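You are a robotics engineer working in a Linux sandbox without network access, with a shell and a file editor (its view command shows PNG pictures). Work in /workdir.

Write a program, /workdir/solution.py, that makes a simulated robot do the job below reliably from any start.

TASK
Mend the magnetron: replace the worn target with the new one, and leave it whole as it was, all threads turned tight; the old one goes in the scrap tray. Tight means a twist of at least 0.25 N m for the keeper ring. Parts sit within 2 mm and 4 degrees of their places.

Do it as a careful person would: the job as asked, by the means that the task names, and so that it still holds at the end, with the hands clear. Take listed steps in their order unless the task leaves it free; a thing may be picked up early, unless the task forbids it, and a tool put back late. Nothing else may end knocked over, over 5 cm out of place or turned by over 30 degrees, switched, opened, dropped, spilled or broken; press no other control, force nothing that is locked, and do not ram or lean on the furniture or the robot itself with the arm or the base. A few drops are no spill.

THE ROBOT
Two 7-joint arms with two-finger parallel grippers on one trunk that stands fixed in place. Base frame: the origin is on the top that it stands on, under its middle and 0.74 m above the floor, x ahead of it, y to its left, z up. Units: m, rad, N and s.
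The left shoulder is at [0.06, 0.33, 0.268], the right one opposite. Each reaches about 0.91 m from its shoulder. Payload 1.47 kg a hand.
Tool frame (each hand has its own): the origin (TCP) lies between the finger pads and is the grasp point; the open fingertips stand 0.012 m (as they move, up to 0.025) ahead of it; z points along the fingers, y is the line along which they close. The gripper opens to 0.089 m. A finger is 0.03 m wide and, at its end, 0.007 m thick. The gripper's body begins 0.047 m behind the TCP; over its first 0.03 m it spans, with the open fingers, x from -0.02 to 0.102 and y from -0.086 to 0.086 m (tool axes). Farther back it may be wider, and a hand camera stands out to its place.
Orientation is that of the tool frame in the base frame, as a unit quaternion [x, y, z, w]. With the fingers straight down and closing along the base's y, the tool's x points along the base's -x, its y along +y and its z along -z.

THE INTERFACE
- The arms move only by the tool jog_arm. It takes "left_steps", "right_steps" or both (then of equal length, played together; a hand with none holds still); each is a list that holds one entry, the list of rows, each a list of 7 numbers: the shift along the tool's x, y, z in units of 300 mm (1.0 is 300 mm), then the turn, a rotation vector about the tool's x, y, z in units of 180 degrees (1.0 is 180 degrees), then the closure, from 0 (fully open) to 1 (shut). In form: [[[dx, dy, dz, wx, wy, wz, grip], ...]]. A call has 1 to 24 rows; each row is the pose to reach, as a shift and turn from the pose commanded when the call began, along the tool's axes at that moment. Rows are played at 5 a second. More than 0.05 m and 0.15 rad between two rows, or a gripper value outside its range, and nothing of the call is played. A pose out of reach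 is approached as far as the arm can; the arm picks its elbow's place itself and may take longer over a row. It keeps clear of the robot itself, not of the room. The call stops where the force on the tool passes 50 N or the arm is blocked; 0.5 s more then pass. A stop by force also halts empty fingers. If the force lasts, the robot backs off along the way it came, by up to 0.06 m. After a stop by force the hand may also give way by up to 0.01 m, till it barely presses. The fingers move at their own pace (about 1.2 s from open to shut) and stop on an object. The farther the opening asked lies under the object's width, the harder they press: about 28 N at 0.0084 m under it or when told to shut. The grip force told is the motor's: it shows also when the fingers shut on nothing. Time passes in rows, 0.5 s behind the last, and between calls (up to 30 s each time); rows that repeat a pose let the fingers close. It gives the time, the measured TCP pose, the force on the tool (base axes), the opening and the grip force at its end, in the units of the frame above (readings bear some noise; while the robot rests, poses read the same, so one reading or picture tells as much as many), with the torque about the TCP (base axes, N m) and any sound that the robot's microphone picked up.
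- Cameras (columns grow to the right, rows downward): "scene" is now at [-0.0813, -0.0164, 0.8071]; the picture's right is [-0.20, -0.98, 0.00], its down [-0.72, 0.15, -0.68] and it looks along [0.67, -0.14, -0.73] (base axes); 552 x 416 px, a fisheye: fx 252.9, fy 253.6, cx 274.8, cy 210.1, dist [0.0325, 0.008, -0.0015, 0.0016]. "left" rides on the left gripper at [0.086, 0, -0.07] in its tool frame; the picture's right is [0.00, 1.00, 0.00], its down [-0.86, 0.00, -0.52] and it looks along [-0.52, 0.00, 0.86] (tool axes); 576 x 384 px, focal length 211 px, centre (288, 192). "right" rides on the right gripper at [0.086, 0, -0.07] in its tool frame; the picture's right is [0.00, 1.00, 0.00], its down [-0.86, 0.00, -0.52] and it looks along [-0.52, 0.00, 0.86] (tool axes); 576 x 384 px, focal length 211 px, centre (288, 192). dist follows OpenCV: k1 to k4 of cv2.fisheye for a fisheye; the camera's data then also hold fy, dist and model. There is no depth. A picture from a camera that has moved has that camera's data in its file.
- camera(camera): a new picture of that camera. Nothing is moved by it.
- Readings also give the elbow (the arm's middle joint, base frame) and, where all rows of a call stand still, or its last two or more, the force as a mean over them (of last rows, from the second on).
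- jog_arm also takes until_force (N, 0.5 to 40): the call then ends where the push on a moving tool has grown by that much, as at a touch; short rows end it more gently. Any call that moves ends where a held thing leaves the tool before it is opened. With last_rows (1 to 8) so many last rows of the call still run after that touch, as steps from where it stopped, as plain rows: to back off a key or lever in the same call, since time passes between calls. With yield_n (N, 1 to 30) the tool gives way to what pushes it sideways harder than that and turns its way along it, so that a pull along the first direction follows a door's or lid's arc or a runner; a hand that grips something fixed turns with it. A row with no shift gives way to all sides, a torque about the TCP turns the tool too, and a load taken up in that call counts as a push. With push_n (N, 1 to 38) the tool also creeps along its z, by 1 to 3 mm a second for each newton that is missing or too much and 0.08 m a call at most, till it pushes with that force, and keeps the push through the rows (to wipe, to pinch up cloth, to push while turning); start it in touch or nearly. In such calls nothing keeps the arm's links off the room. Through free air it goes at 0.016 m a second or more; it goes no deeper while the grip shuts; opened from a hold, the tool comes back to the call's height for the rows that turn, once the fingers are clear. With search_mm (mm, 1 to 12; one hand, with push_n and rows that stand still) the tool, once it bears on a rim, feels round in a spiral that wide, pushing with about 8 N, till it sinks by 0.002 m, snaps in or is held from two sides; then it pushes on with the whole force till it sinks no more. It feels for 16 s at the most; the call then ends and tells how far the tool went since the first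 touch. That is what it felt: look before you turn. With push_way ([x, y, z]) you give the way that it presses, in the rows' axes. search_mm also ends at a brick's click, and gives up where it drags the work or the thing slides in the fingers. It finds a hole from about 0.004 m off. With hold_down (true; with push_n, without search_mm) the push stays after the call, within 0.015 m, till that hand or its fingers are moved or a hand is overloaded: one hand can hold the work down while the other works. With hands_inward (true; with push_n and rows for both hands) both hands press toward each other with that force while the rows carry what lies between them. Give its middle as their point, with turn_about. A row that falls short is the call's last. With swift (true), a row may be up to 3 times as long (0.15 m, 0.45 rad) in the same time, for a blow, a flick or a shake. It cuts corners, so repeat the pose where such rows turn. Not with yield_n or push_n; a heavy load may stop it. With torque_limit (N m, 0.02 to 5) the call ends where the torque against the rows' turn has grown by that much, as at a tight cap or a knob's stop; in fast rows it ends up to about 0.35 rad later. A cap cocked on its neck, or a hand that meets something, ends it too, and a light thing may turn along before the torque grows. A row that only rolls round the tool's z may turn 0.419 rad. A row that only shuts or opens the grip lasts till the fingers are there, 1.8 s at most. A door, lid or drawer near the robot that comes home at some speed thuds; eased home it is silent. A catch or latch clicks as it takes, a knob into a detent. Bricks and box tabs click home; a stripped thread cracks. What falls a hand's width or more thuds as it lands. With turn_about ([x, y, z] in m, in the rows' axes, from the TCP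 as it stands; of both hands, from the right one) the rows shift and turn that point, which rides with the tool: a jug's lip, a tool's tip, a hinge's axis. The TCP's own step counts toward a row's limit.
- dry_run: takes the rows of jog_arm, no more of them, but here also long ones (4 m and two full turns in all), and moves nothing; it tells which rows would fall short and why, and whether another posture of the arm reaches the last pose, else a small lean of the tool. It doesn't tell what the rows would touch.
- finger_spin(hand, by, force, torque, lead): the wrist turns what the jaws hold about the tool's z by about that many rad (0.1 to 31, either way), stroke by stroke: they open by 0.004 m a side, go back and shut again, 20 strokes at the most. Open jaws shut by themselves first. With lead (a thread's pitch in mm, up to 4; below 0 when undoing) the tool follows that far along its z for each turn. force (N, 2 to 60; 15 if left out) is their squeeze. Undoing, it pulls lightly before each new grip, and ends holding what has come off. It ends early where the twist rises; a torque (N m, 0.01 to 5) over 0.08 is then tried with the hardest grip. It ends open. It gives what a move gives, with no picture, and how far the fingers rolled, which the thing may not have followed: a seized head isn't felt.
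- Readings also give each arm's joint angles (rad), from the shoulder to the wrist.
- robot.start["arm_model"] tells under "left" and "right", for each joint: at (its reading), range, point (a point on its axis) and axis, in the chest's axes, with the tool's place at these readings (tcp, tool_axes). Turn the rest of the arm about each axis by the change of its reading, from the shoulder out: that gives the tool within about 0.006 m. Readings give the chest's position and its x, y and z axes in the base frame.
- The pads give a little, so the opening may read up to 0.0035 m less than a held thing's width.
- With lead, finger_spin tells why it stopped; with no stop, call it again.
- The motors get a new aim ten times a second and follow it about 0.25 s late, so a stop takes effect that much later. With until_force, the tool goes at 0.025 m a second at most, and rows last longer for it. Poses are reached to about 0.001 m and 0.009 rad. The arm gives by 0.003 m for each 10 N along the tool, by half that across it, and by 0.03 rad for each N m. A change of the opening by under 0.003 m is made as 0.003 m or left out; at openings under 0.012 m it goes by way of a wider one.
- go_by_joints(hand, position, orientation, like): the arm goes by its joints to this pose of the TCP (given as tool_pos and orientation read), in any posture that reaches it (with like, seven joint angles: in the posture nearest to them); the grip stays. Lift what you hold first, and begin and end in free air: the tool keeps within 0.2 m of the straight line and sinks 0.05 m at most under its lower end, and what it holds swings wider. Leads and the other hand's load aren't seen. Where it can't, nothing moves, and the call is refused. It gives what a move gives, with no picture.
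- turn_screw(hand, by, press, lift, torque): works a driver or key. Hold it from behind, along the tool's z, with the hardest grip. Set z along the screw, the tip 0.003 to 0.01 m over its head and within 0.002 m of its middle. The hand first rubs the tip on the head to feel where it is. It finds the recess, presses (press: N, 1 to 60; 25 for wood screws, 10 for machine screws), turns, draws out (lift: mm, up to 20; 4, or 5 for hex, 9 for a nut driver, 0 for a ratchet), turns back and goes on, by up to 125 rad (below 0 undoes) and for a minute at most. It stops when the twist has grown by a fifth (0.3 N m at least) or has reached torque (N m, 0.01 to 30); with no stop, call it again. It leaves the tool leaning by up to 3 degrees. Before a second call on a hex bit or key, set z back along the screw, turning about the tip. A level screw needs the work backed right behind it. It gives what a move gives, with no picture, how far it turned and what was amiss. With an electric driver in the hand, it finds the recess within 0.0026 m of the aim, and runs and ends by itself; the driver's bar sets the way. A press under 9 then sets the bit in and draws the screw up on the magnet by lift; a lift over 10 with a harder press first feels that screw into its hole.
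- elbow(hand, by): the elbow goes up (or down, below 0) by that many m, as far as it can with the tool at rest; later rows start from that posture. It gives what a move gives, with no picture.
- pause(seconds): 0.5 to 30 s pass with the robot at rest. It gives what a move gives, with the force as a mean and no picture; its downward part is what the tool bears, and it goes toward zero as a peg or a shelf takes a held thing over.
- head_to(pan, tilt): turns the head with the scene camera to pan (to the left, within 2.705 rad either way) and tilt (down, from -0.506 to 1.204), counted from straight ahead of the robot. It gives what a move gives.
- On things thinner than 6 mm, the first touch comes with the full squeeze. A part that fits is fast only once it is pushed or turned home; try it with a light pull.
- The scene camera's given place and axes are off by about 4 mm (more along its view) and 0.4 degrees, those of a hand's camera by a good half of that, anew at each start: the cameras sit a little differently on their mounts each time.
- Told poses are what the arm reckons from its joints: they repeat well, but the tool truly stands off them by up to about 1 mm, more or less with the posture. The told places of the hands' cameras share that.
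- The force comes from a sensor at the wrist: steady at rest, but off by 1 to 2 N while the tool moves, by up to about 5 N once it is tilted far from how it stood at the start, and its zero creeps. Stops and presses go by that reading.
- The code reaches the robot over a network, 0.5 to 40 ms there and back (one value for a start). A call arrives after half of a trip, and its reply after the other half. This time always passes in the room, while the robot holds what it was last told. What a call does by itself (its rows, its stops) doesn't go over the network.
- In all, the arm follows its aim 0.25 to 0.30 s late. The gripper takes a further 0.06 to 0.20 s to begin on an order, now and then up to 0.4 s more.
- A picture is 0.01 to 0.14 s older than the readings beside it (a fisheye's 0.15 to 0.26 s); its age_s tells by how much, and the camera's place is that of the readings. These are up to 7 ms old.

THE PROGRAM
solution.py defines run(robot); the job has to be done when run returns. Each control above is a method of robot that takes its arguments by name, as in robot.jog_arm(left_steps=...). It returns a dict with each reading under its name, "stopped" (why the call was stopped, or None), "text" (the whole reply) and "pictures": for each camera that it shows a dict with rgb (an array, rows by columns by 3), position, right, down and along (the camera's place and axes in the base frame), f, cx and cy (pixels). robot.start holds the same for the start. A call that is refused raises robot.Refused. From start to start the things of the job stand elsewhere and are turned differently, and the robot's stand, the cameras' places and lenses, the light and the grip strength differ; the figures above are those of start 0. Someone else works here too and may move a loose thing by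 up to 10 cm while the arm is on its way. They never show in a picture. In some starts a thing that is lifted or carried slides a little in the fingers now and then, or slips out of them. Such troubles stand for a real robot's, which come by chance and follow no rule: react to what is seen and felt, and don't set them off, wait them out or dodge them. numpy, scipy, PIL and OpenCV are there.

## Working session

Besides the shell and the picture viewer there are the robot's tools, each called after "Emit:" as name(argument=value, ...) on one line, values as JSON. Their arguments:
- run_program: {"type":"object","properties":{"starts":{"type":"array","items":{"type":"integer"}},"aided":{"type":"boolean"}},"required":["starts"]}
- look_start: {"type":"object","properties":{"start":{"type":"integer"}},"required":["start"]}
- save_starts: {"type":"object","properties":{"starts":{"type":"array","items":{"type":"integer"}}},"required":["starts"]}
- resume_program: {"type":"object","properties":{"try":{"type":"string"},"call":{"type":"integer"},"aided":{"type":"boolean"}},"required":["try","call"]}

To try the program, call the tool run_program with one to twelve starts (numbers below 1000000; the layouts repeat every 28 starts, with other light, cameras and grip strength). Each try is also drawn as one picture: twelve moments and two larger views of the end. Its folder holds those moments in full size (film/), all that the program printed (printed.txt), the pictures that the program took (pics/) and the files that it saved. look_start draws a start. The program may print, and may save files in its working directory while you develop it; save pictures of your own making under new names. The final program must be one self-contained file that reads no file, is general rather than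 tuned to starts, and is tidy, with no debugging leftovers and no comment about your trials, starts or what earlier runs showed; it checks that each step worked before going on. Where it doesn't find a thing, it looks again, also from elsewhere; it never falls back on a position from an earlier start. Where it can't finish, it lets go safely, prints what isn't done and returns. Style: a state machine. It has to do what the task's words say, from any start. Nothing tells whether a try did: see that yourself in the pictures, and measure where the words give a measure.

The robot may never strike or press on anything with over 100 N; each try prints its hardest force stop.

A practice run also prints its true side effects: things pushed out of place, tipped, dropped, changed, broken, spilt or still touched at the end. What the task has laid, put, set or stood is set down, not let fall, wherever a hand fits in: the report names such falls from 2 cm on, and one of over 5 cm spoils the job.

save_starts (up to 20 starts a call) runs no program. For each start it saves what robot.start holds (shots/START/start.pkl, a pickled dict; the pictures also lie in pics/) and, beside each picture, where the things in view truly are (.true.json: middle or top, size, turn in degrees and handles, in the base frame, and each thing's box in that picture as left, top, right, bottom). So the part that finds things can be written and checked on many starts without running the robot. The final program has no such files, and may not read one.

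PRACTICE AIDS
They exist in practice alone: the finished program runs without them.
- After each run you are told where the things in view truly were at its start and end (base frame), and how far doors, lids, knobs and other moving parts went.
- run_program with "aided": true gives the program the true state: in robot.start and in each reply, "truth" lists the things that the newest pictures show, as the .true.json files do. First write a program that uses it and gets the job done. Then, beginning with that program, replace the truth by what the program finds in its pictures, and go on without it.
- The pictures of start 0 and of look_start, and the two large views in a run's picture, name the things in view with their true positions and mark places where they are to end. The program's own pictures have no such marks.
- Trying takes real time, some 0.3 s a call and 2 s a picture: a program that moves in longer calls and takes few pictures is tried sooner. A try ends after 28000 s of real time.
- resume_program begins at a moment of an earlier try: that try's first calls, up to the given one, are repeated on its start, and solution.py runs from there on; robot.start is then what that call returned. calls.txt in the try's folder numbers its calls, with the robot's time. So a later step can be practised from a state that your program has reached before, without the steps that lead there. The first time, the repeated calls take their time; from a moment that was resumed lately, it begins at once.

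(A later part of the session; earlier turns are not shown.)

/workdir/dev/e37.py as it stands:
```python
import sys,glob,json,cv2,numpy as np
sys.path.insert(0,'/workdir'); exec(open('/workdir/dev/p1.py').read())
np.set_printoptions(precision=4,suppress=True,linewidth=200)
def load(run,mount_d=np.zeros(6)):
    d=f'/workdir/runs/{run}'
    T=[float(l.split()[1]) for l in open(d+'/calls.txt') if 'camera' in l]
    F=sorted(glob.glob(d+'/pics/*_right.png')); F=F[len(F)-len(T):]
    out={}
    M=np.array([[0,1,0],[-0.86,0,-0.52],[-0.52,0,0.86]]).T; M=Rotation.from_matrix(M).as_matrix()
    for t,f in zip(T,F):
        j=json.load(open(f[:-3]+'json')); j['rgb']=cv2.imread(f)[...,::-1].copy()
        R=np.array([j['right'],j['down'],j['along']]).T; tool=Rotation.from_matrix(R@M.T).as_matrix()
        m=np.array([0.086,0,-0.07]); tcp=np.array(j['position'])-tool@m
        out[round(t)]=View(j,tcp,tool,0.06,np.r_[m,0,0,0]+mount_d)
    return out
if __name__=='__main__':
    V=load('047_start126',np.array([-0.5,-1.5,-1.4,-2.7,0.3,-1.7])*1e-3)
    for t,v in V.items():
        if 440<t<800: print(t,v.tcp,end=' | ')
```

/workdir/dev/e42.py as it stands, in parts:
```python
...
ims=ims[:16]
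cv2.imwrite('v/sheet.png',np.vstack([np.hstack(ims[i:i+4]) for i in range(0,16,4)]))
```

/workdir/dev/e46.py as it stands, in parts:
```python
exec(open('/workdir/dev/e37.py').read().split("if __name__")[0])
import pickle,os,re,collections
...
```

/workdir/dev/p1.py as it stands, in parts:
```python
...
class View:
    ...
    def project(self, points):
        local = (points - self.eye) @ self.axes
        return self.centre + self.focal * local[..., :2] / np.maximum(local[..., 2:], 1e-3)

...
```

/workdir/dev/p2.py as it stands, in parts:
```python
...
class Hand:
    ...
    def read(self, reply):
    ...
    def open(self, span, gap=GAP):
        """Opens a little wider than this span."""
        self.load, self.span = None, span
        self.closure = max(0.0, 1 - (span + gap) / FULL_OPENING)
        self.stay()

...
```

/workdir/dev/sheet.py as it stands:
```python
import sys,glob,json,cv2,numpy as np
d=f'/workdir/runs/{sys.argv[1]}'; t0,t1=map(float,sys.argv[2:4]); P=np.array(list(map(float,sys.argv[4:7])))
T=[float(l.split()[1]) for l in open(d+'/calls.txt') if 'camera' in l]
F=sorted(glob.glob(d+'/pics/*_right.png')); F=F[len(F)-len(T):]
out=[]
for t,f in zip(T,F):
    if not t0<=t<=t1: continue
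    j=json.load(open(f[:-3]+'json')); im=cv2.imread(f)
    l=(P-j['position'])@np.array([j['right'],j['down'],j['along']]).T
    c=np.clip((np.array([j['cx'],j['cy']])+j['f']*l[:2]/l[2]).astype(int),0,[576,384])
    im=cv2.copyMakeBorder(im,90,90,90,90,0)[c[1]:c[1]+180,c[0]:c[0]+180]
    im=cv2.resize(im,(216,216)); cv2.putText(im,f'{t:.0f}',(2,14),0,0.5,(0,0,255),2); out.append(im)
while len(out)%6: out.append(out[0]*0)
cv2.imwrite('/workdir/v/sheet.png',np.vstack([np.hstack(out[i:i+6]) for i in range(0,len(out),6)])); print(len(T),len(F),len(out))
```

Emit:
run_program(starts=[132,133,134,135,136,137,138,139,140,141,142,143])

```text
start 132: the program ran to its end; ended at 615 s after 458 calls; force stops 0; side effects: none; picture: runs/049_start132/film.png
truly, at the start (base frame, m): new target middle [0.758, -0.257, 0.015], turned 148.0 degrees; ground shield middle [0.56, -0.19, 0.065], turned 0.0 degrees; dust cover middle [0.56, -0.19, 0.095], turned 0.0 degrees; scrap top [0.76, -0.136, 0.012], turned -147.0 degrees; magnetron leaflet middle [0.592, 0.166, 0.133], turned 7.0 degrees; magnetron middle [0.56, -0.19, 0.038], turned 0.0 degrees; grey kit board middle [0.56, -0.13, 0.004], turned 0.0 degrees
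truly, at the end (base frame, m): ground shield middle [0.559, -0.19, 0.065], turned 0.0 degrees; dust cover middle [0.56, -0.19, 0.095], turned 0.0 degrees; worn target middle [0.762, -0.135, 0.019], turned -2.0 degrees; scrap top [0.76, -0.136, 0.012], turned -147.0 degrees; magnetron middle [0.559, -0.191, 0.038], turned -1.0 degrees; grey kit board middle [0.56, -0.13, 0.004], turned 0.0 degrees; scrap tray middle [0.76, -0.136, 0.022], turned -147.0 degrees; magnetron leaflet middle [0.592, 0.166, 0.133], turned 7.0 degrees
The target is replaced and the magnetron is whole again.

start 133: the program ran to its end; ended at 722 s after 538 calls; force stops 0; side effects: none; picture: runs/049_start133/film.png
truly, at the start (base frame, m): new target middle [0.672, -0.299, 0.012], turned -176.0 degrees; ground shield middle [0.56, -0.19, 0.065], turned 0.0 degrees; dust cover middle [0.56, -0.19, 0.095], turned 0.0 degrees; scrap top [0.778, -0.209, 0.012], turned -149.0 degrees; magnetron leaflet middle [0.559, 0.185, 0.133], turned 4.0 degrees; grey kit board middle [0.56, -0.13, 0.004], turned 0.0 degrees; magnetron middle [0.56, -0.19, 0.038], turned 0.0 degrees
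truly, at the end (base frame, m): new target middle [0.559, -0.191, 0.07], turned -170.0 degrees; ground shield middle [0.56, -0.19, 0.065], turned 0.0 degrees; dust cover middle [0.561, -0.19, 0.095], turned 1.0 degrees; worn target middle [0.778, -0.207, 0.019], turned -1.0 degrees; scrap top [0.778, -0.209, 0.012], turned -149.0 degrees; magnetron middle [0.559, -0.191, 0.038], turned -1.0 degrees; grey kit board middle [0.56, -0.13, 0.004], turned 0.0 degrees; scrap tray middle [0.778, -0.209, 0.022], turned -149.0 degrees; magnetron leaflet middle [0.559, 0.185, 0.133], turned 4.0 degrees
UNSCREW: the hand didn't get to [ 0.56  -0.191  0.086]
INSERT: the ground shield has shifted in the fingers
The target is replaced and the magnetron is whole again.

start 134: the program ran to its end; ended at 678 s after 470 calls; force stops 0; side effects: none; picture: runs/049_start134/film.png
truly, at the start (base frame, m): new target middle [0.669, -0.244, 0.015], turned 105.0 degrees; ground shield middle [0.51, -0.19, 0.065], turned 0.0 degrees; dust cover middle [0.51, -0.19, 0.095], turned 0.0 degrees; scrap top [0.66, -0.11, 0.012], turned 0.0 degrees; magnetron leaflet middle [0.421, 0.144, 0.133], turned -1.0 degrees; magnetron middle [0.51, -0.19, 0.038], turned 0.0 degrees; grey kit board middle [0.51, -0.13, 0.004], turned 0.0 degrees; scrap tray middle [0.66, -0.11, 0.022], turned 0.0 degrees
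truly, at the end (base frame, m): new target middle [0.509, -0.191, 0.07], turned 109.0 degrees; ground shield middle [0.508, -0.191, 0.065], turned 0.0 degrees; dust cover middle [0.508, -0.19, 0.095], turned 0.0 degrees; worn target middle [0.66, -0.109, 0.019], turned 0.0 degrees; scrap top [0.66, -0.11, 0.012], turned 0.0 degrees; magnetron middle [0.509, -0.19, 0.038], turned 0.0 degrees; grey kit board middle [0.51, -0.13, 0.004], turned 0.0 degrees; scrap tray middle [0.66, -0.11, 0.022], turned 0.0 degrees; magnetron leaflet middle [0.421, 0.144, 0.133], turned -1.0 degrees
GRIP: the fingers closed to 0.000 m, not on the new target
The target is replaced and the magnetron is whole again.

start 135: the program ran to its end; ended at 623 s after 447 calls; force stops 0; side effects: none; picture: runs/049_start135/film.png
truly, at the start (base frame, m): new target middle [0.763, -0.227, 0.015], turned -125.0 degrees; ground shield middle [0.51, -0.19, 0.065], turned 0.0 degrees; dust cover middle [0.51, -0.19, 0.095], turned 0.0 degrees; scrap top [0.66, -0.11, 0.012], turned 0.0 degrees; magnetron leaflet middle [0.497, 0.164, 0.133], turned 5.0 degrees; grey kit board middle [0.51, -0.13, 0.004], turned 0.0 degrees; magnetron middle [0.51, -0.19, 0.038], turned 0.0 degrees; scrap tray middle [0.66, -0.11, 0.022], turned 0.0 degrees
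truly, at the end (base frame, m): ground shield middle [0.51, -0.191, 0.065], turned 0.0 degrees; dust cover middle [0.51, -0.191, 0.095], turned -6.0 degrees; worn target middle [0.661, -0.108, 0.019], turned -1.0 degrees; scrap top [0.66, -0.11, 0.012], turned 0.0 degrees; magnetron middle [0.509, -0.191, 0.038], turned 0.0 degrees; grey kit board middle [0.51, -0.13, 0.004], turned 0.0 degrees; scrap tray middle [0.66, -0.11, 0.022], turned 0.0 degrees; magnetron leaflet middle [0.497, 0.164, 0.133], turned 5.0 degrees
The target is replaced and the magnetron is whole again.

start 136: the program ran to its end; ended at 608 s after 446 calls; force stops 0; side effects: none; picture: runs/049_start136/film.png
truly, at the start (base frame, m): new target middle [0.621, -0.231, 0.015], turned -112.0 degrees; ground shield middle [0.51, -0.19, 0.065], turned 0.0 degrees; dust cover middle [0.51, -0.19, 0.095], turned 0.0 degrees; scrap top [0.66, -0.11, 0.012], turned 0.0 degrees; magnetron middle [0.51, -0.19, 0.038], turned 0.0 degrees; magnetron leaflet middle [0.589, 0.154, 0.133], turned -4.0 degrees; grey kit board middle [0.51, -0.13, 0.004], turned 0.0 degrees; scrap tray middle [0.66, -0.11, 0.022], turned 0.0 degrees
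truly, at the end (base frame, m): new target middle [0.508, -0.19, 0.07], turned -111.0 degrees; ground shield middle [0.509, -0.19, 0.065], turned 0.0 degrees; dust cover middle [0.51, -0.189, 0.095], turned 0.0 degrees; worn target middle [0.662, -0.109, 0.019], turned -1.0 degrees; scrap top [0.66, -0.11, 0.012], turned 0.0 degrees; magnetron middle [0.509, -0.19, 0.038], turned -2.0 degrees; grey kit board middle [0.51, -0.13, 0.004], turned 0.0 degrees; scrap tray middle [0.66, -0.11, 0.022], turned 0.0 degrees; magnetron leaflet middle [0.589, 0.154, 0.133], turned -4.0 degrees
The target is replaced and the magnetron is whole again.

start 137: the program ran to its end; ended at 639 s after 457 calls; force stops 0; side effects: none; picture: runs/049_start137/film.png
truly, at the start (base frame, m): new target middle [0.759, -0.281, 0.015], turned -176.0 degrees; ground shield middle [0.56, -0.19, 0.065], turned 0.0 degrees; dust cover middle [0.56, -0.19, 0.095], turned 0.0 degrees; scrap top [0.732, -0.154, 0.012], turned -84.0 degrees; magnetron leaflet middle [0.614, 0.17, 0.133], turned -6.0 degrees; magnetron middle [0.56, -0.19, 0.038], turned 0.0 degrees; grey kit board middle [0.56, -0.13, 0.004], turned 0.0 degrees; scrap tray middle [0.732, -0.154, 0.022], turned -84.0 degrees
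truly, at the end (base frame, m): new target middle [0.559, -0.19, 0.07], turned -176.0 degrees; ground shield middle [0.559, -0.19, 0.065], turned 0.0 degrees; dust cover middle [0.559, -0.189, 0.095], turned 0.0 degrees; worn target middle [0.732, -0.153, 0.019], turned 0.0 degrees; scrap top [0.732, -0.154, 0.012], turned -84.0 degrees; magnetron middle [0.558, -0.19, 0.038], turned 0.0 degrees; grey kit board middle [0.56, -0.13, 0.004], turned 0.0 degrees; scrap tray middle [0.732, -0.154, 0.022], turned -84.0 degrees; magnetron leaflet middle [0.614, 0.17, 0.133], turned -6.0 degrees
The target is replaced and the magnetron is whole again.

start 138: the program ran to its end; ended at 684 s after 477 calls; force stops 0; side effects: none; picture: runs/049_start138/film.png
truly, at the start (base frame, m): new target middle [0.766, -0.183, 0.015], turned 157.0 degrees; ground shield middle [0.51, -0.19, 0.065], turned 0.0 degrees; dust cover middle [0.51, -0.19, 0.095], turned 0.0 degrees; scrap top [0.659, -0.184, 0.012], turned 92.0 degrees; magnetron leaflet middle [0.562, 0.156, 0.133], turned 4.0 degrees; magnetron middle [0.51, -0.19, 0.038], turned 0.0 degrees; grey kit board middle [0.51, -0.13, 0.004], turned 0.0 degrees; scrap tray middle [0.659, -0.184, 0.022], turned 92.0 degrees
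truly, at the end (base frame, m): ground shield middle [0.51, -0.19, 0.065], turned -1.0 degrees; dust cover middle [0.51, -0.19, 0.095], turned 0.0 degrees; worn target middle [0.66, -0.183, 0.019], turned -2.0 degrees; scrap top [0.659, -0.184, 0.012], turned 92.0 degrees; magnetron middle [0.509, -0.19, 0.038], turned -2.0 degrees; grey kit board middle [0.51, -0.13, 0.004], turned 0.0 degrees; scrap tray middle [0.659, -0.184, 0.022], turned 92.0 degrees; magnetron leaflet middle [0.562, 0.156, 0.133], turned 4.0 degrees
The target is replaced and the magnetron is whole again.

start 139: the program ran to its end; ended at 647 s after 485 calls; force stops 0; side effects: none; picture: runs/049_start139/film.png
truly, at the start (base frame, m): new target middle [0.523, -0.293, 0.014], turned -99.0 degrees; ground shield middle [0.51, -0.19, 0.065], turned 0.0 degrees; dust cover middle [0.51, -0.19, 0.095], turned 0.0 degrees; scrap top [0.658, -0.272, 0.012], turned -162.0 degrees; magnetron leaflet middle [0.582, 0.163, 0.133], turned -7.0 degrees; magnetron middle [0.51, -0.19, 0.038], turned 0.0 degrees; grey kit board middle [0.51, -0.13, 0.004], turned 0.0 degrees
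truly, at the end (base frame, m): new target middle [0.509, -0.19, 0.07], turned -100.0 degrees; ground shield middle [0.51, -0.189, 0.065], turned 0.0 degrees; dust cover middle [0.51, -0.189, 0.095], turned 9.0 degrees; worn target middle [0.659, -0.269, 0.019], turned -2.0 degrees; scrap top [0.658, -0.272, 0.012], turned -162.0 degrees; magnetron middle [0.509, -0.189, 0.038], turned -2.0 degrees; grey kit board middle [0.51, -0.13, 0.004], turned 0.0 degrees; scrap tray middle [0.658, -0.272, 0.022], turned -162.0 degrees; magnetron leaflet middle [0.582, 0.163, 0.133], turned -7.0 degrees
PARK: the dust cover has left the fingers
The target is replaced and the magnetron is whole again.

start 140: the program ran to its end; ended at 660 s after 491 calls; force stops 0; side effects: none; picture: runs/049_start140/film.png
truly, at the start (base frame, m): new target middle [0.754, -0.232, 0.015], turned 1.0 degrees; ground shield middle [0.51, -0.19, 0.065], turned 0.0 degrees; dust cover middle [0.51, -0.19, 0.095], turned 0.0 degrees; scrap top [0.66, -0.11, 0.012], turned 0.0 degrees; magnetron leaflet middle [0.577, 0.17, 0.133], turned -2.0 degrees; magnetron middle [0.51, -0.19, 0.038], turned 0.0 degrees; grey kit board middle [0.51, -0.13, 0.004], turned 0.0 degrees
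truly, at the end (base frame, m): ground shield middle [0.508, -0.191, 0.065], turned 39.0 degrees; dust cover middle [0.508, -0.191, 0.095], turned 0.0 degrees; worn target middle [0.66, -0.107, 0.019], turned -1.0 degrees; scrap top [0.66, -0.11, 0.012], turned 0.0 degrees; magnetron middle [0.508, -0.191, 0.038], turned -1.0 degrees; grey kit board middle [0.51, -0.13, 0.004], turned 0.0 degrees; scrap tray middle [0.66, -0.11, 0.022], turned 0.0 degrees; magnetron leaflet middle [0.577, 0.17, 0.133], turned -2.0 degrees
GRIP: the fingers met something above the ground shield
The target is replaced and the magnetron is whole again.

start 141: the program ran to its end; ended at 651 s after 465 calls; force stops 0; side effects: none; picture: runs/049_start141/film.png
truly, at the start (base frame, m): new target middle [0.561, -0.294, 0.014], turned -175.0 degrees; ground shield middle [0.51, -0.19, 0.065], turned 0.0 degrees; dust cover middle [0.51, -0.19, 0.095], turned 0.0 degrees; scrap top [0.763, -0.214, 0.012], turned 70.0 degrees; magnetron leaflet middle [0.613, 0.172, 0.133], turned 7.0 degrees; grey kit board middle [0.51, -0.13, 0.004], turned 0.0 degrees; magnetron middle [0.51, -0.19, 0.038], turned 0.0 degrees; scrap tray middle [0.763, -0.214, 0.022], turned 70.0 degrees
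truly, at the end (base frame, m): new target middle [0.508, -0.19, 0.07], turned -170.0 degrees; ground shield middle [0.509, -0.19, 0.065], turned -5.0 degrees; dust cover middle [0.509, -0.19, 0.095], turned -16.0 degrees; worn target middle [0.764, -0.212, 0.019], turned -1.0 degrees; scrap top [0.763, -0.214, 0.012], turned 70.0 degrees; magnetron middle [0.508, -0.19, 0.038], turned 0.0 degrees; grey kit board middle [0.51, -0.13, 0.004], turned 0.0 degrees; magnetron leaflet middle [0.613, 0.172, 0.133], turned 7.0 degrees; scrap tray middle [0.763, -0.214, 0.022], turned 70.0 degrees
PARK: the dust cover has left the fingers
The target is replaced and the magnetron is whole again.

start 142: the program ran to its end; ended at 634 s after 431 calls; force stops 0; side effects: none; picture: runs/049_start142/film.png
truly, at the start (base frame, m): new target middle [0.708, -0.282, 0.015], turned -167.0 degrees; ground shield middle [0.51, -0.19, 0.065], turned 0.0 degrees; dust cover middle [0.51, -0.19, 0.095], turned 0.0 degrees; scrap top [0.708, -0.141, 0.012], turned -55.0 degrees; magnetron leaflet middle [0.458, 0.159, 0.133], turned 5.0 degrees; grey kit board middle [0.51, -0.13, 0.004], turned 0.0 degrees; magnetron middle [0.51, -0.19, 0.038], turned 0.0 degrees
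truly, at the end (base frame, m): new target middle [0.509, -0.191, 0.07], turned -168.0 degrees; ground shield middle [0.508, -0.191, 0.065], turned 0.0 degrees; dust cover middle [0.508, -0.192, 0.095], turned -1.0 degrees; worn target middle [0.708, -0.139, 0.019], turned 1.0 degrees; scrap top [0.708, -0.141, 0.012], turned -55.0 degrees; magnetron middle [0.509, -0.191, 0.038], turned 0.0 degrees; grey kit board middle [0.51, -0.13, 0.004], turned 0.0 degrees; scrap tray middle [0.708, -0.141, 0.022], turned -55.0 degrees; magnetron leaflet middle [0.458, 0.159, 0.133], turned 5.0 degrees
The target is replaced and the magnetron is whole again.

start 143: the program ran to its end; ended at 706 s after 488 calls; force stops 0; side effects: none; picture: runs/049_start143/film.png
truly, at the start (base frame, m): new target middle [0.69, -0.298, 0.012], turned 140.0 degrees; ground shield middle [0.51, -0.19, 0.065], turned 0.0 degrees; dust cover middle [0.51, -0.19, 0.095], turned 0.0 degrees; scrap top [0.66, -0.11, 0.012], turned 0.0 degrees; magnetron leaflet middle [0.554, 0.158, 0.133], turned 3.0 degrees; grey kit board middle [0.51, -0.13, 0.004], turned 0.0 degrees; magnetron middle [0.51, -0.19, 0.038], turned 0.0 degrees; scrap tray middle [0.66, -0.11, 0.022], turned 0.0 degrees
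truly, at the end (base frame, m): new target middle [0.511, -0.189, 0.07], turned 146.0 degrees; ground shield middle [0.51, -0.189, 0.065], turned -3.0 degrees; dust cover middle [0.511, -0.19, 0.095], turned 0.0 degrees; worn target middle [0.661, -0.107, 0.019], turned -2.0 degrees; scrap top [0.66, -0.11, 0.012], turned 0.0 degrees; magnetron middle [0.51, -0.189, 0.038], turned -2.0 degrees; grey kit board middle [0.51, -0.13, 0.004], turned 0.0 degrees; scrap tray middle [0.66, -0.11, 0.022], turned 0.0 degrees; magnetron leaflet middle [0.554, 0.158, 0.133], turned 3.0 degrees
INSERT: the new target doesn't go into its place
The target is replaced and the magnetron is whole again.
```

```bash
cd /workdir; cat > dev/e47.py <<'E'
exec(open('/workdir/dev/e37.py').read().split("if __name__")[0])
rows=[]
for s in range(132,144):
    run=f'049_start{s}'; V=load(run); T=list(V)
    x=0.56 if s in(132,133,137) else 0.51
    near=[t for t in T if abs(V[t].tcp[0]-x)<0.006 and abs(V[t].tcp[1]+0.205)<0.006 and abs(V[t].tcp[2]-0.14)<0.003]
    gaps=np.diff(T); tscrew=T[int(np.argmax(gaps*(np.array(T[:-1])>T[-1]*0.6)))]
    pick=[[t for t in near if t<tscrew][-1],[t for t in near if t>tscrew][0],near[-1]]
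    for t in pick:
        v=V[t]; c=v.project(np.array([x,-0.19,0.07])).astype(int)
        im=cv2.copyMakeBorder(v.rgb[...,::-1],75,75,75,75,0)[c[1]:c[1]+150,c[0]:c[0]+150]; im=cv2.resize(im,(200,200),interpolation=cv2.INTER_CUBIC); cv2.putText(im,f'{s} {t}s',(2,14),0,0.5,(0,0,255),2); rows.append(im)
cv2.imwrite('v/sheet.png',np.vstack([np.hstack(rows[i:i+6]) for i in range(0,36,6)]))
E
python3 dev/e47.py; grep -n -B6 -A3 -i 'stop\|block\|short' runs/049_start133/calls.txt | head -20; ls runs/049_start133
```

```text
calls.txt
film
film.png
pics
printed.txt
solution.py
```

View /workdir/v/sheet.png

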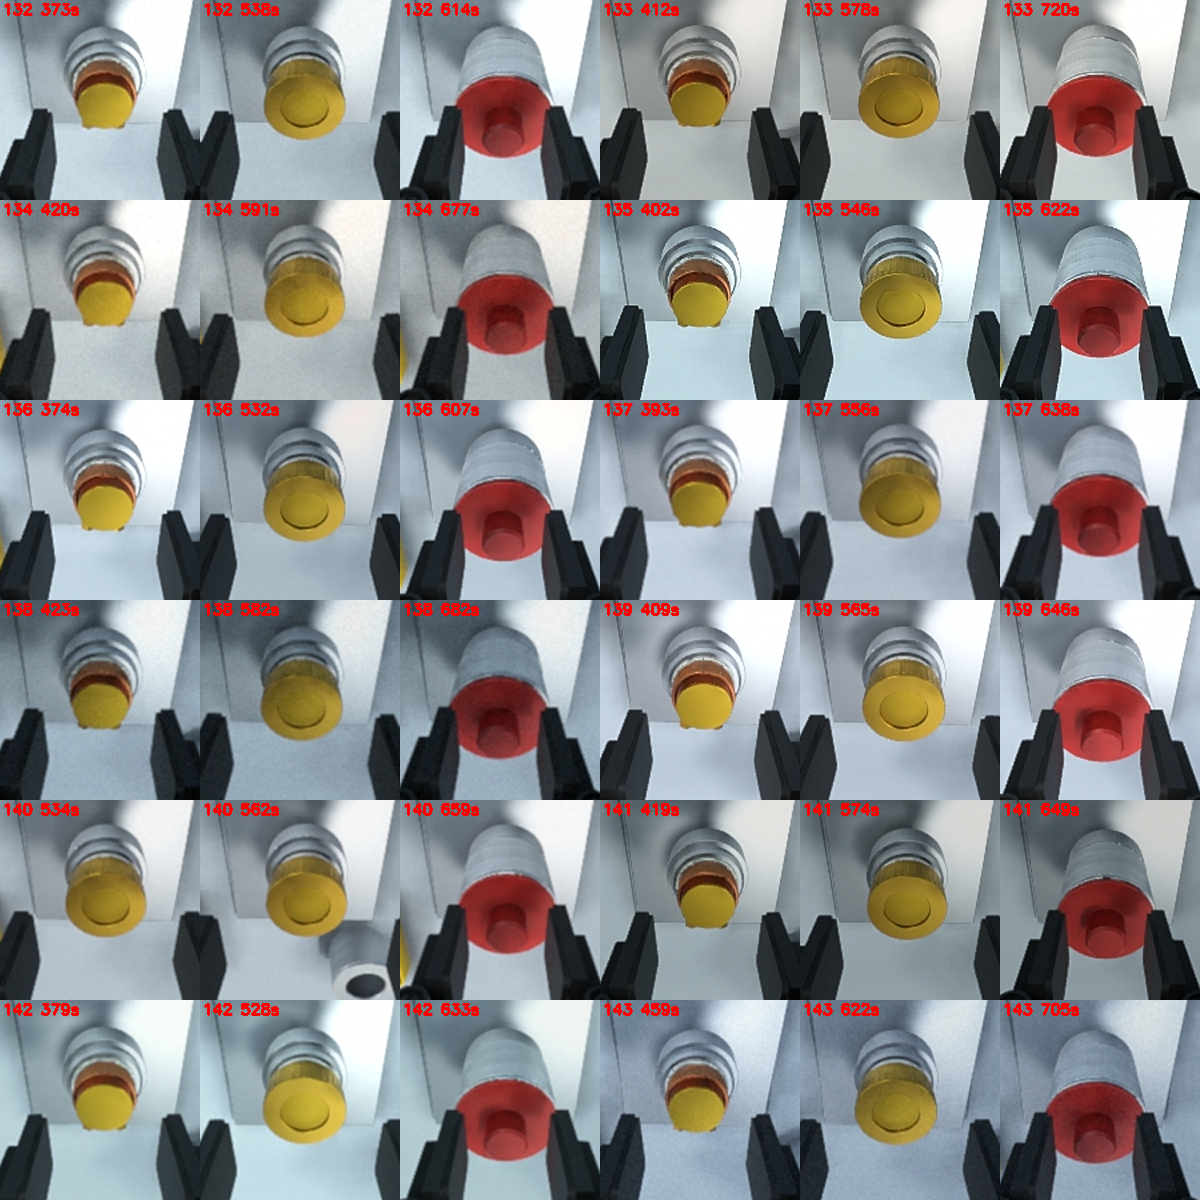

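View /workdir/runs/049_start140/film.png

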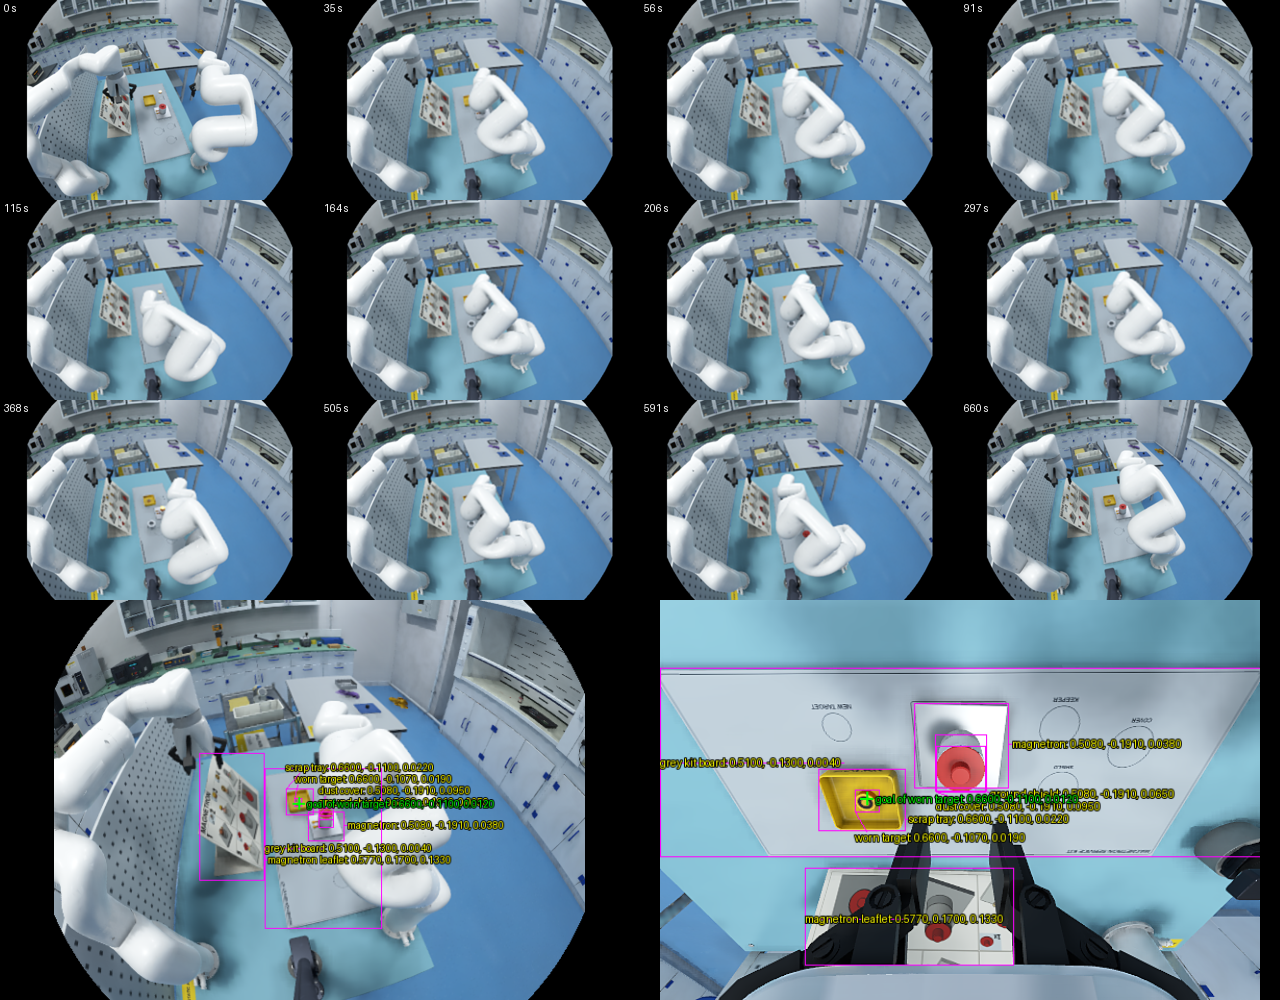

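Emit:
run_program(starts=[144,145,146,147,148,149,150,151,152,153,154,155])

```text
start 144: the program ran to its end; ended at 606 s after 440 calls; force stops 0; side effects: none; picture: runs/050_start144/film.png
truly, at the start (base frame, m): new target middle [0.697, -0.284, 0.015], turned 57.0 degrees; ground shield middle [0.51, -0.19, 0.065], turned 0.0 degrees; dust cover middle [0.51, -0.19, 0.095], turned 0.0 degrees; scrap top [0.66, -0.11, 0.012], turned 0.0 degrees; magnetron leaflet middle [0.566, 0.148, 0.133], turned -3.0 degrees; grey kit board middle [0.51, -0.13, 0.004], turned 0.0 degrees; magnetron middle [0.51, -0.19, 0.038], turned 0.0 degrees; scrap tray middle [0.66, -0.11, 0.022], turned 0.0 degrees
truly, at the end (base frame, m): new target middle [0.508, -0.19, 0.07], turned 57.0 degrees; ground shield middle [0.508, -0.19, 0.065], turned 0.0 degrees; dust cover middle [0.508, -0.19, 0.095], turned 0.0 degrees; worn target middle [0.661, -0.108, 0.019], turned 1.0 degrees; scrap top [0.66, -0.11, 0.012], turned 0.0 degrees; magnetron middle [0.508, -0.19, 0.038], turned 0.0 degrees; grey kit board middle [0.51, -0.13, 0.004], turned 0.0 degrees; scrap tray middle [0.66, -0.11, 0.022], turned 0.0 degrees; magnetron leaflet middle [0.566, 0.148, 0.133], turned -3.0 degrees
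The target is replaced and the magnetron is whole again.

start 145: the program ran to its end; ended at 680 s after 511 calls; force stops 0; side effects: none; picture: runs/050_start145/film.png
truly, at the start (base frame, m): new target middle [0.75, -0.272, 0.015], turned 114.0 degrees; ground shield middle [0.56, -0.19, 0.065], turned 0.0 degrees; dust cover middle [0.56, -0.19, 0.095], turned 0.0 degrees; scrap top [0.73, -0.126, 0.012], turned 135.0 degrees; magnetron leaflet middle [0.534, 0.175, 0.133], turned 6.0 degrees; grey kit board middle [0.56, -0.13, 0.004], turned 0.0 degrees; magnetron middle [0.56, -0.19, 0.038], turned 0.0 degrees; scrap tray middle [0.73, -0.126, 0.022], turned 135.0 degrees
truly, at the end (base frame, m): new target middle [0.559, -0.191, 0.07], turned 115.0 degrees; ground shield middle [0.559, -0.191, 0.065], turned 1.0 degrees; dust cover middle [0.559, -0.191, 0.095], turned 22.0 degrees; worn target middle [0.73, -0.125, 0.019], turned 0.0 degrees; scrap top [0.73, -0.126, 0.012], turned 135.0 degrees; magnetron middle [0.559, -0.19, 0.038], turned 0.0 degrees; grey kit board middle [0.56, -0.13, 0.004], turned 0.0 degrees; scrap tray middle [0.73, -0.126, 0.022], turned 135.0 degrees; magnetron leaflet middle [0.534, 0.175, 0.133], turned 6.0 degrees
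GRIP: the fingers closed to 0.000 m, not on the new target
INSERT: the dust cover has left the fingers
The target is replaced and the magnetron is whole again.

start 146: the program ran to its end; ended at 640 s after 447 calls; force stops 0; side effects: none; picture: runs/050_start146/film.png
truly, at the start (base frame, m): new target middle [0.633, -0.271, 0.015], turned -149.0 degrees; ground shield middle [0.51, -0.19, 0.065], turned 0.0 degrees; dust cover middle [0.51, -0.19, 0.095], turned 0.0 degrees; scrap top [0.665, -0.161, 0.012], turned 19.0 degrees; magnetron leaflet middle [0.583, 0.15, 0.133], turned 1.0 degrees; grey kit board middle [0.51, -0.13, 0.004], turned 0.0 degrees; magnetron middle [0.51, -0.19, 0.038], turned 0.0 degrees; scrap tray middle [0.665, -0.161, 0.022], turned 19.0 degrees
truly, at the end (base frame, m): new target middle [0.508, -0.189, 0.07], turned -148.0 degrees; ground shield middle [0.508, -0.19, 0.065], turned 0.0 degrees; dust cover middle [0.508, -0.189, 0.095], turned 0.0 degrees; worn target middle [0.666, -0.16, 0.019], turned 0.0 degrees; scrap top [0.665, -0.161, 0.012], turned 19.0 degrees; magnetron middle [0.508, -0.19, 0.038], turned 0.0 degrees; grey kit board middle [0.51, -0.13, 0.004], turned 0.0 degrees; scrap tray middle [0.665, -0.161, 0.022], turned 19.0 degrees; magnetron leaflet middle [0.583, 0.15, 0.133], turned 1.0 degrees
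The target is replaced and the magnetron is whole again.

start 147: the program ran to its end; ended at 801 s after 573 calls; force stops 0; side effects: none; picture: runs/050_start147/film.png
truly, at the start (base frame, m): new target middle [0.609, -0.211, 0.015], turned 112.0 degrees; ground shield middle [0.51, -0.19, 0.065], turned 0.0 degrees; dust cover middle [0.51, -0.19, 0.095], turned 0.0 degrees; scrap top [0.66, -0.11, 0.012], turned 0.0 degrees; magnetron leaflet middle [0.551, 0.171, 0.133], turned 8.0 degrees; magnetron middle [0.51, -0.19, 0.038], turned 0.0 degrees; grey kit board middle [0.51, -0.13, 0.004], turned 0.0 degrees; scrap tray middle [0.66, -0.11, 0.022], turned 0.0 degrees
truly, at the end (base frame, m): new target middle [0.508, -0.189, 0.07], turned 112.0 degrees; ground shield middle [0.508, -0.19, 0.065], turned 0.0 degrees; dust cover middle [0.507, -0.189, 0.095], turned 2.0 degrees; worn target middle [0.661, -0.108, 0.019], turned 0.0 degrees; scrap top [0.66, -0.11, 0.012], turned 0.0 degrees; magnetron middle [0.508, -0.19, 0.038], turned 0.0 degrees; grey kit board middle [0.51, -0.13, 0.004], turned 0.0 degrees; scrap tray middle [0.66, -0.11, 0.022], turned 0.0 degrees; magnetron leaflet middle [0.551, 0.171, 0.133], turned 8.0 degrees
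INSERT: the new target doesn't go into its place
GRIP: the fingers closed to 0.000 m, not on the ground shield
INSERT: the ground shield has shifted in the fingers
INSERT: the ground shield has shifted in the fingers
The target is replaced and the magnetron is whole again.

start 148: the program ran to its end; ended at 629 s after 462 calls; force stops 0; side effects: none; picture: runs/050_start148/film.png
truly, at the start (base frame, m): new target middle [0.671, -0.272, 0.015], turned 102.0 degrees; ground shield middle [0.51, -0.19, 0.065], turned 0.0 degrees; dust cover middle [0.51, -0.19, 0.095], turned 0.0 degrees; scrap top [0.66, -0.11, 0.012], turned 0.0 degrees; magnetron leaflet middle [0.545, 0.184, 0.133], turned 10.0 degrees; magnetron middle [0.51, -0.19, 0.038], turned 0.0 degrees; grey kit board middle [0.51, -0.13, 0.004], turned 0.0 degrees; scrap tray middle [0.66, -0.11, 0.022], turned 0.0 degrees
truly, at the end (base frame, m): new target middle [0.508, -0.19, 0.07], turned 102.0 degrees; ground shield middle [0.509, -0.191, 0.065], turned -1.0 degrees; dust cover middle [0.508, -0.191, 0.095], turned 0.0 degrees; worn target middle [0.66, -0.108, 0.019], turned 0.0 degrees; scrap top [0.66, -0.11, 0.012], turned 0.0 degrees; magnetron middle [0.509, -0.19, 0.038], turned 0.0 degrees; grey kit board middle [0.51, -0.13, 0.004], turned 0.0 degrees; scrap tray middle [0.66, -0.11, 0.022], turned 0.0 degrees; magnetron leaflet middle [0.545, 0.184, 0.133], turned 10.0 degrees
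The target is replaced and the magnetron is whole again.

start 149: the program ran to its end; ended at 603 s after 446 calls; force stops 0; side effects: none; picture: runs/050_start149/film.png
truly, at the start (base frame, m): new target middle [0.583, -0.287, 0.015], turned 119.0 degrees; ground shield middle [0.56, -0.19, 0.065], turned 0.0 degrees; dust cover middle [0.56, -0.19, 0.095], turned 0.0 degrees; scrap top [0.723, -0.302, 0.011], turned 169.0 degrees; magnetron leaflet middle [0.555, 0.183, 0.133], turned 7.0 degrees; magnetron middle [0.56, -0.19, 0.038], turned 0.0 degrees
truly, at the end (base frame, m): new target middle [0.558, -0.19, 0.07], turned 120.0 degrees; ground shield middle [0.559, -0.19, 0.065], turned 0.0 degrees; dust cover middle [0.559, -0.19, 0.095], turned 0.0 degrees; worn target middle [0.724, -0.303, 0.017], turned 0.0 degrees; scrap top [0.723, -0.303, 0.011], turned 169.0 degrees; magnetron middle [0.559, -0.19, 0.038], turned 0.0 degrees; grey kit board middle [0.56, -0.13, 0.004], turned 0.0 degrees; scrap tray middle [0.723, -0.304, 0.02], turned 169.0 degrees; magnetron leaflet middle [0.555, 0.183, 0.133], turned 7.0 degrees
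The target is replaced and the magnetron is whole again.

start 150: the program ran to its end; ended at 624 s after 429 calls; force stops 0; side effects: none; picture: runs/050_start150/film.png
truly, at the start (base frame, m): new target middle [0.713, -0.256, 0.015], turned 4.0 degrees; ground shield middle [0.51, -0.19, 0.065], turned 0.0 degrees; dust cover middle [0.51, -0.19, 0.095], turned 0.0 degrees; scrap top [0.754, -0.155, 0.012], turned 76.0 degrees; magnetron leaflet middle [0.546, 0.172, 0.133], turned 9.0 degrees; grey kit board middle [0.51, -0.13, 0.004], turned 0.0 degrees; magnetron middle [0.51, -0.19, 0.038], turned 0.0 degrees
truly, at the end (base frame, m): new target middle [0.509, -0.191, 0.07], turned 3.0 degrees; ground shield middle [0.509, -0.191, 0.065], turned 0.0 degrees; dust cover middle [0.509, -0.19, 0.095], turned 1.0 degrees; worn target middle [0.754, -0.154, 0.019], turned -1.0 degrees; scrap top [0.754, -0.155, 0.012], turned 76.0 degrees; magnetron middle [0.508, -0.191, 0.038], turned 0.0 degrees; grey kit board middle [0.51, -0.13, 0.004], turned 0.0 degrees; magnetron leaflet middle [0.546, 0.172, 0.133], turned 9.0 degrees; scrap tray middle [0.754, -0.155, 0.022], turned 76.0 degrees
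The target is replaced and the magnetron is whole again.

start 151: the program ran to its end; ended at 727 s after 521 calls; force stops 0; side effects: none; picture: runs/050_start151/film.png
truly, at the start (base frame, m): new target middle [0.713, -0.217, 0.015], turned 150.0 degrees; ground shield middle [0.51, -0.19, 0.065], turned 0.0 degrees; dust cover middle [0.51, -0.19, 0.095], turned 0.0 degrees; scrap top [0.66, -0.11, 0.012], turned 0.0 degrees; magnetron leaflet middle [0.591, 0.148, 0.133], turned -3.0 degrees; magnetron middle [0.51, -0.19, 0.038], turned 0.0 degrees; grey kit board middle [0.51, -0.13, 0.004], turned 0.0 degrees; scrap tray middle [0.66, -0.11, 0.022], turned 0.0 degrees
truly, at the end (base frame, m): new target middle [0.509, -0.191, 0.07], turned 148.0 degrees; ground shield middle [0.509, -0.191, 0.065], turned -30.0 degrees; dust cover middle [0.509, -0.19, 0.095], turned 0.0 degrees; worn target middle [0.661, -0.108, 0.019], turned 0.0 degrees; scrap top [0.66, -0.11, 0.012], turned 0.0 degrees; magnetron middle [0.509, -0.191, 0.038], turned 0.0 degrees; grey kit board middle [0.51, -0.13, 0.004], turned 0.0 degrees; scrap tray middle [0.66, -0.11, 0.022], turned 0.0 degrees; magnetron leaflet middle [0.591, 0.148, 0.133], turned -3.0 degrees
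PARK: the ground shield has left the fingers
INSERT: the keeper ring doesn't go into its place
PARK: the hand didn't get to [ 0.509 -0.189  0.119]
INSERT: the keeper ring has shifted in the fingers
The target is replaced and the magnetron is whole again.

start 152: the program ran to its end; ended at 707 s after 506 calls; force stops 0; side effects: none; picture: runs/050_start152/film.png
truly, at the start (base frame, m): new target middle [0.671, -0.299, 0.012], turned 152.0 degrees; ground shield middle [0.51, -0.19, 0.065], turned 0.0 degrees; dust cover middle [0.51, -0.19, 0.095], turned 0.0 degrees; scrap top [0.69, -0.151, 0.012], turned 147.0 degrees; magnetron leaflet middle [0.517, 0.158, 0.133], turned 5.0 degrees; grey kit board middle [0.51, -0.13, 0.004], turned 0.0 degrees; magnetron middle [0.51, -0.19, 0.038], turned 0.0 degrees; scrap tray middle [0.69, -0.151, 0.022], turned 147.0 degrees
truly, at the end (base frame, m): new target middle [0.509, -0.19, 0.07], turned 146.0 degrees; ground shield middle [0.508, -0.19, 0.065], turned 1.0 degrees; dust cover middle [0.508, -0.19, 0.095], turned -7.0 degrees; worn target middle [0.692, -0.149, 0.019], turned -5.0 degrees; scrap top [0.69, -0.151, 0.012], turned 147.0 degrees; magnetron middle [0.509, -0.19, 0.038], turned -1.0 degrees; grey kit board middle [0.51, -0.13, 0.004], turned 0.0 degrees; scrap tray middle [0.69, -0.151, 0.022], turned 147.0 degrees; magnetron leaflet middle [0.517, 0.158, 0.133], turned 5.0 degrees
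INSERT: the new target has shifted in the fingers
INSERT: the new target has shifted in the fingers
The target is replaced and the magnetron is whole again.

start 153: the program ran to its end; ended at 606 s after 439 calls; force stops 0; side effects: none; picture: runs/050_start153/film.png
truly, at the start (base frame, m): new target middle [0.682, -0.286, 0.015], turned 106.0 degrees; ground shield middle [0.51, -0.19, 0.065], turned 0.0 degrees; dust cover middle [0.51, -0.19, 0.095], turned 0.0 degrees; scrap top [0.66, -0.11, 0.012], turned 0.0 degrees; magnetron leaflet middle [0.545, 0.144, 0.133], turned 0.0 degrees; magnetron middle [0.51, -0.19, 0.038], turned 0.0 degrees; grey kit board middle [0.51, -0.13, 0.004], turned 0.0 degrees; scrap tray middle [0.66, -0.11, 0.022], turned 0.0 degrees
truly, at the end (base frame, m): new target middle [0.508, -0.19, 0.07], turned 105.0 degrees; ground shield middle [0.508, -0.191, 0.065], turned 0.0 degrees; dust cover middle [0.509, -0.19, 0.095], turned 0.0 degrees; worn target middle [0.661, -0.107, 0.019], turned 1.0 degrees; scrap top [0.66, -0.11, 0.012], turned 0.0 degrees; magnetron middle [0.508, -0.191, 0.038], turned 0.0 degrees; grey kit board middle [0.51, -0.13, 0.004], turned 0.0 degrees; scrap tray middle [0.66, -0.11, 0.022], turned 0.0 degrees; magnetron leaflet middle [0.545, 0.144, 0.133], turned 0.0 degrees
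The target is replaced and the magnetron is whole again.

start 154: the program ran to its end; ended at 689 s after 497 calls; force stops 0; side effects: none; picture: runs/050_start154/film.png
truly, at the start (base frame, m): new target middle [0.73, -0.3, 0.011], turned 43.0 degrees; ground shield middle [0.51, -0.19, 0.065], turned 0.0 degrees; dust cover middle [0.51, -0.19, 0.095], turned 0.0 degrees; scrap top [0.645, -0.124, 0.012], turned 178.0 degrees; magnetron leaflet middle [0.553, 0.152, 0.133], turned -3.0 degrees; magnetron middle [0.51, -0.19, 0.038], turned 0.0 degrees; grey kit board middle [0.51, -0.13, 0.004], turned 0.0 degrees
truly, at the end (base frame, m): ground shield middle [0.508, -0.189, 0.065], turned 0.0 degrees; dust cover middle [0.508, -0.188, 0.095], turned 0.0 degrees; worn target middle [0.646, -0.122, 0.019], turned -3.0 degrees; scrap top [0.645, -0.124, 0.012], turned 178.0 degrees; magnetron middle [0.508, -0.189, 0.038], turned -3.0 degrees; grey kit board middle [0.51, -0.13, 0.004], turned 0.0 degrees; scrap tray middle [0.645, -0.124, 0.022], turned 178.0 degrees; magnetron leaflet middle [0.553, 0.152, 0.133], turned -3.0 degrees
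The target is replaced and the magnetron is whole again.

start 155: the program ran to its end; ended at 642 s after 479 calls; force stops 0; side effects: none; picture: runs/050_start155/film.png
truly, at the start (base frame, m): new target middle [0.658, -0.259, 0.015], turned -92.0 degrees; ground shield middle [0.51, -0.19, 0.065], turned 0.0 degrees; dust cover middle [0.51, -0.19, 0.095], turned 0.0 degrees; scrap top [0.654, -0.13, 0.012], turned -159.0 degrees; magnetron leaflet middle [0.41, 0.138, 0.133], turned 0.0 degrees; magnetron middle [0.51, -0.19, 0.038], turned 0.0 degrees; grey kit board middle [0.51, -0.13, 0.004], turned 0.0 degrees; scrap tray middle [0.654, -0.13, 0.022], turned -159.0 degrees
truly, at the end (base frame, m): new target middle [0.508, -0.19, 0.07], turned -92.0 degrees; ground shield middle [0.508, -0.19, 0.065], turned 0.0 degrees; dust cover middle [0.508, -0.189, 0.095], turned 0.0 degrees; worn target middle [0.655, -0.128, 0.019], turned -1.0 degrees; scrap top [0.654, -0.13, 0.012], turned -159.0 degrees; magnetron middle [0.508, -0.191, 0.038], turned -1.0 degrees; grey kit board middle [0.51, -0.13, 0.004], turned 0.0 degrees; scrap tray middle [0.654, -0.13, 0.022], turned -159.0 degrees; magnetron leaflet middle [0.41, 0.138, 0.133], turned 0.0 degrees
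GRIP: the fingers closed to 0.000 m, not on the keeper ring
The target is replaced and the magnetron is whole again.
```

```bash
cd /workdir; sed -i 's/range(132,144)/range(144,156)/; s/049_start/050_start/; s/(132,133,137)/(145,149)/' dev/e47.py; python3 dev/e47.py; cp v/sheet.png v/sheet050.png; python3 dev/sheet.py 050_start151 395 660 0.509 -0.19 0.075
```

```text
65 65 18
```

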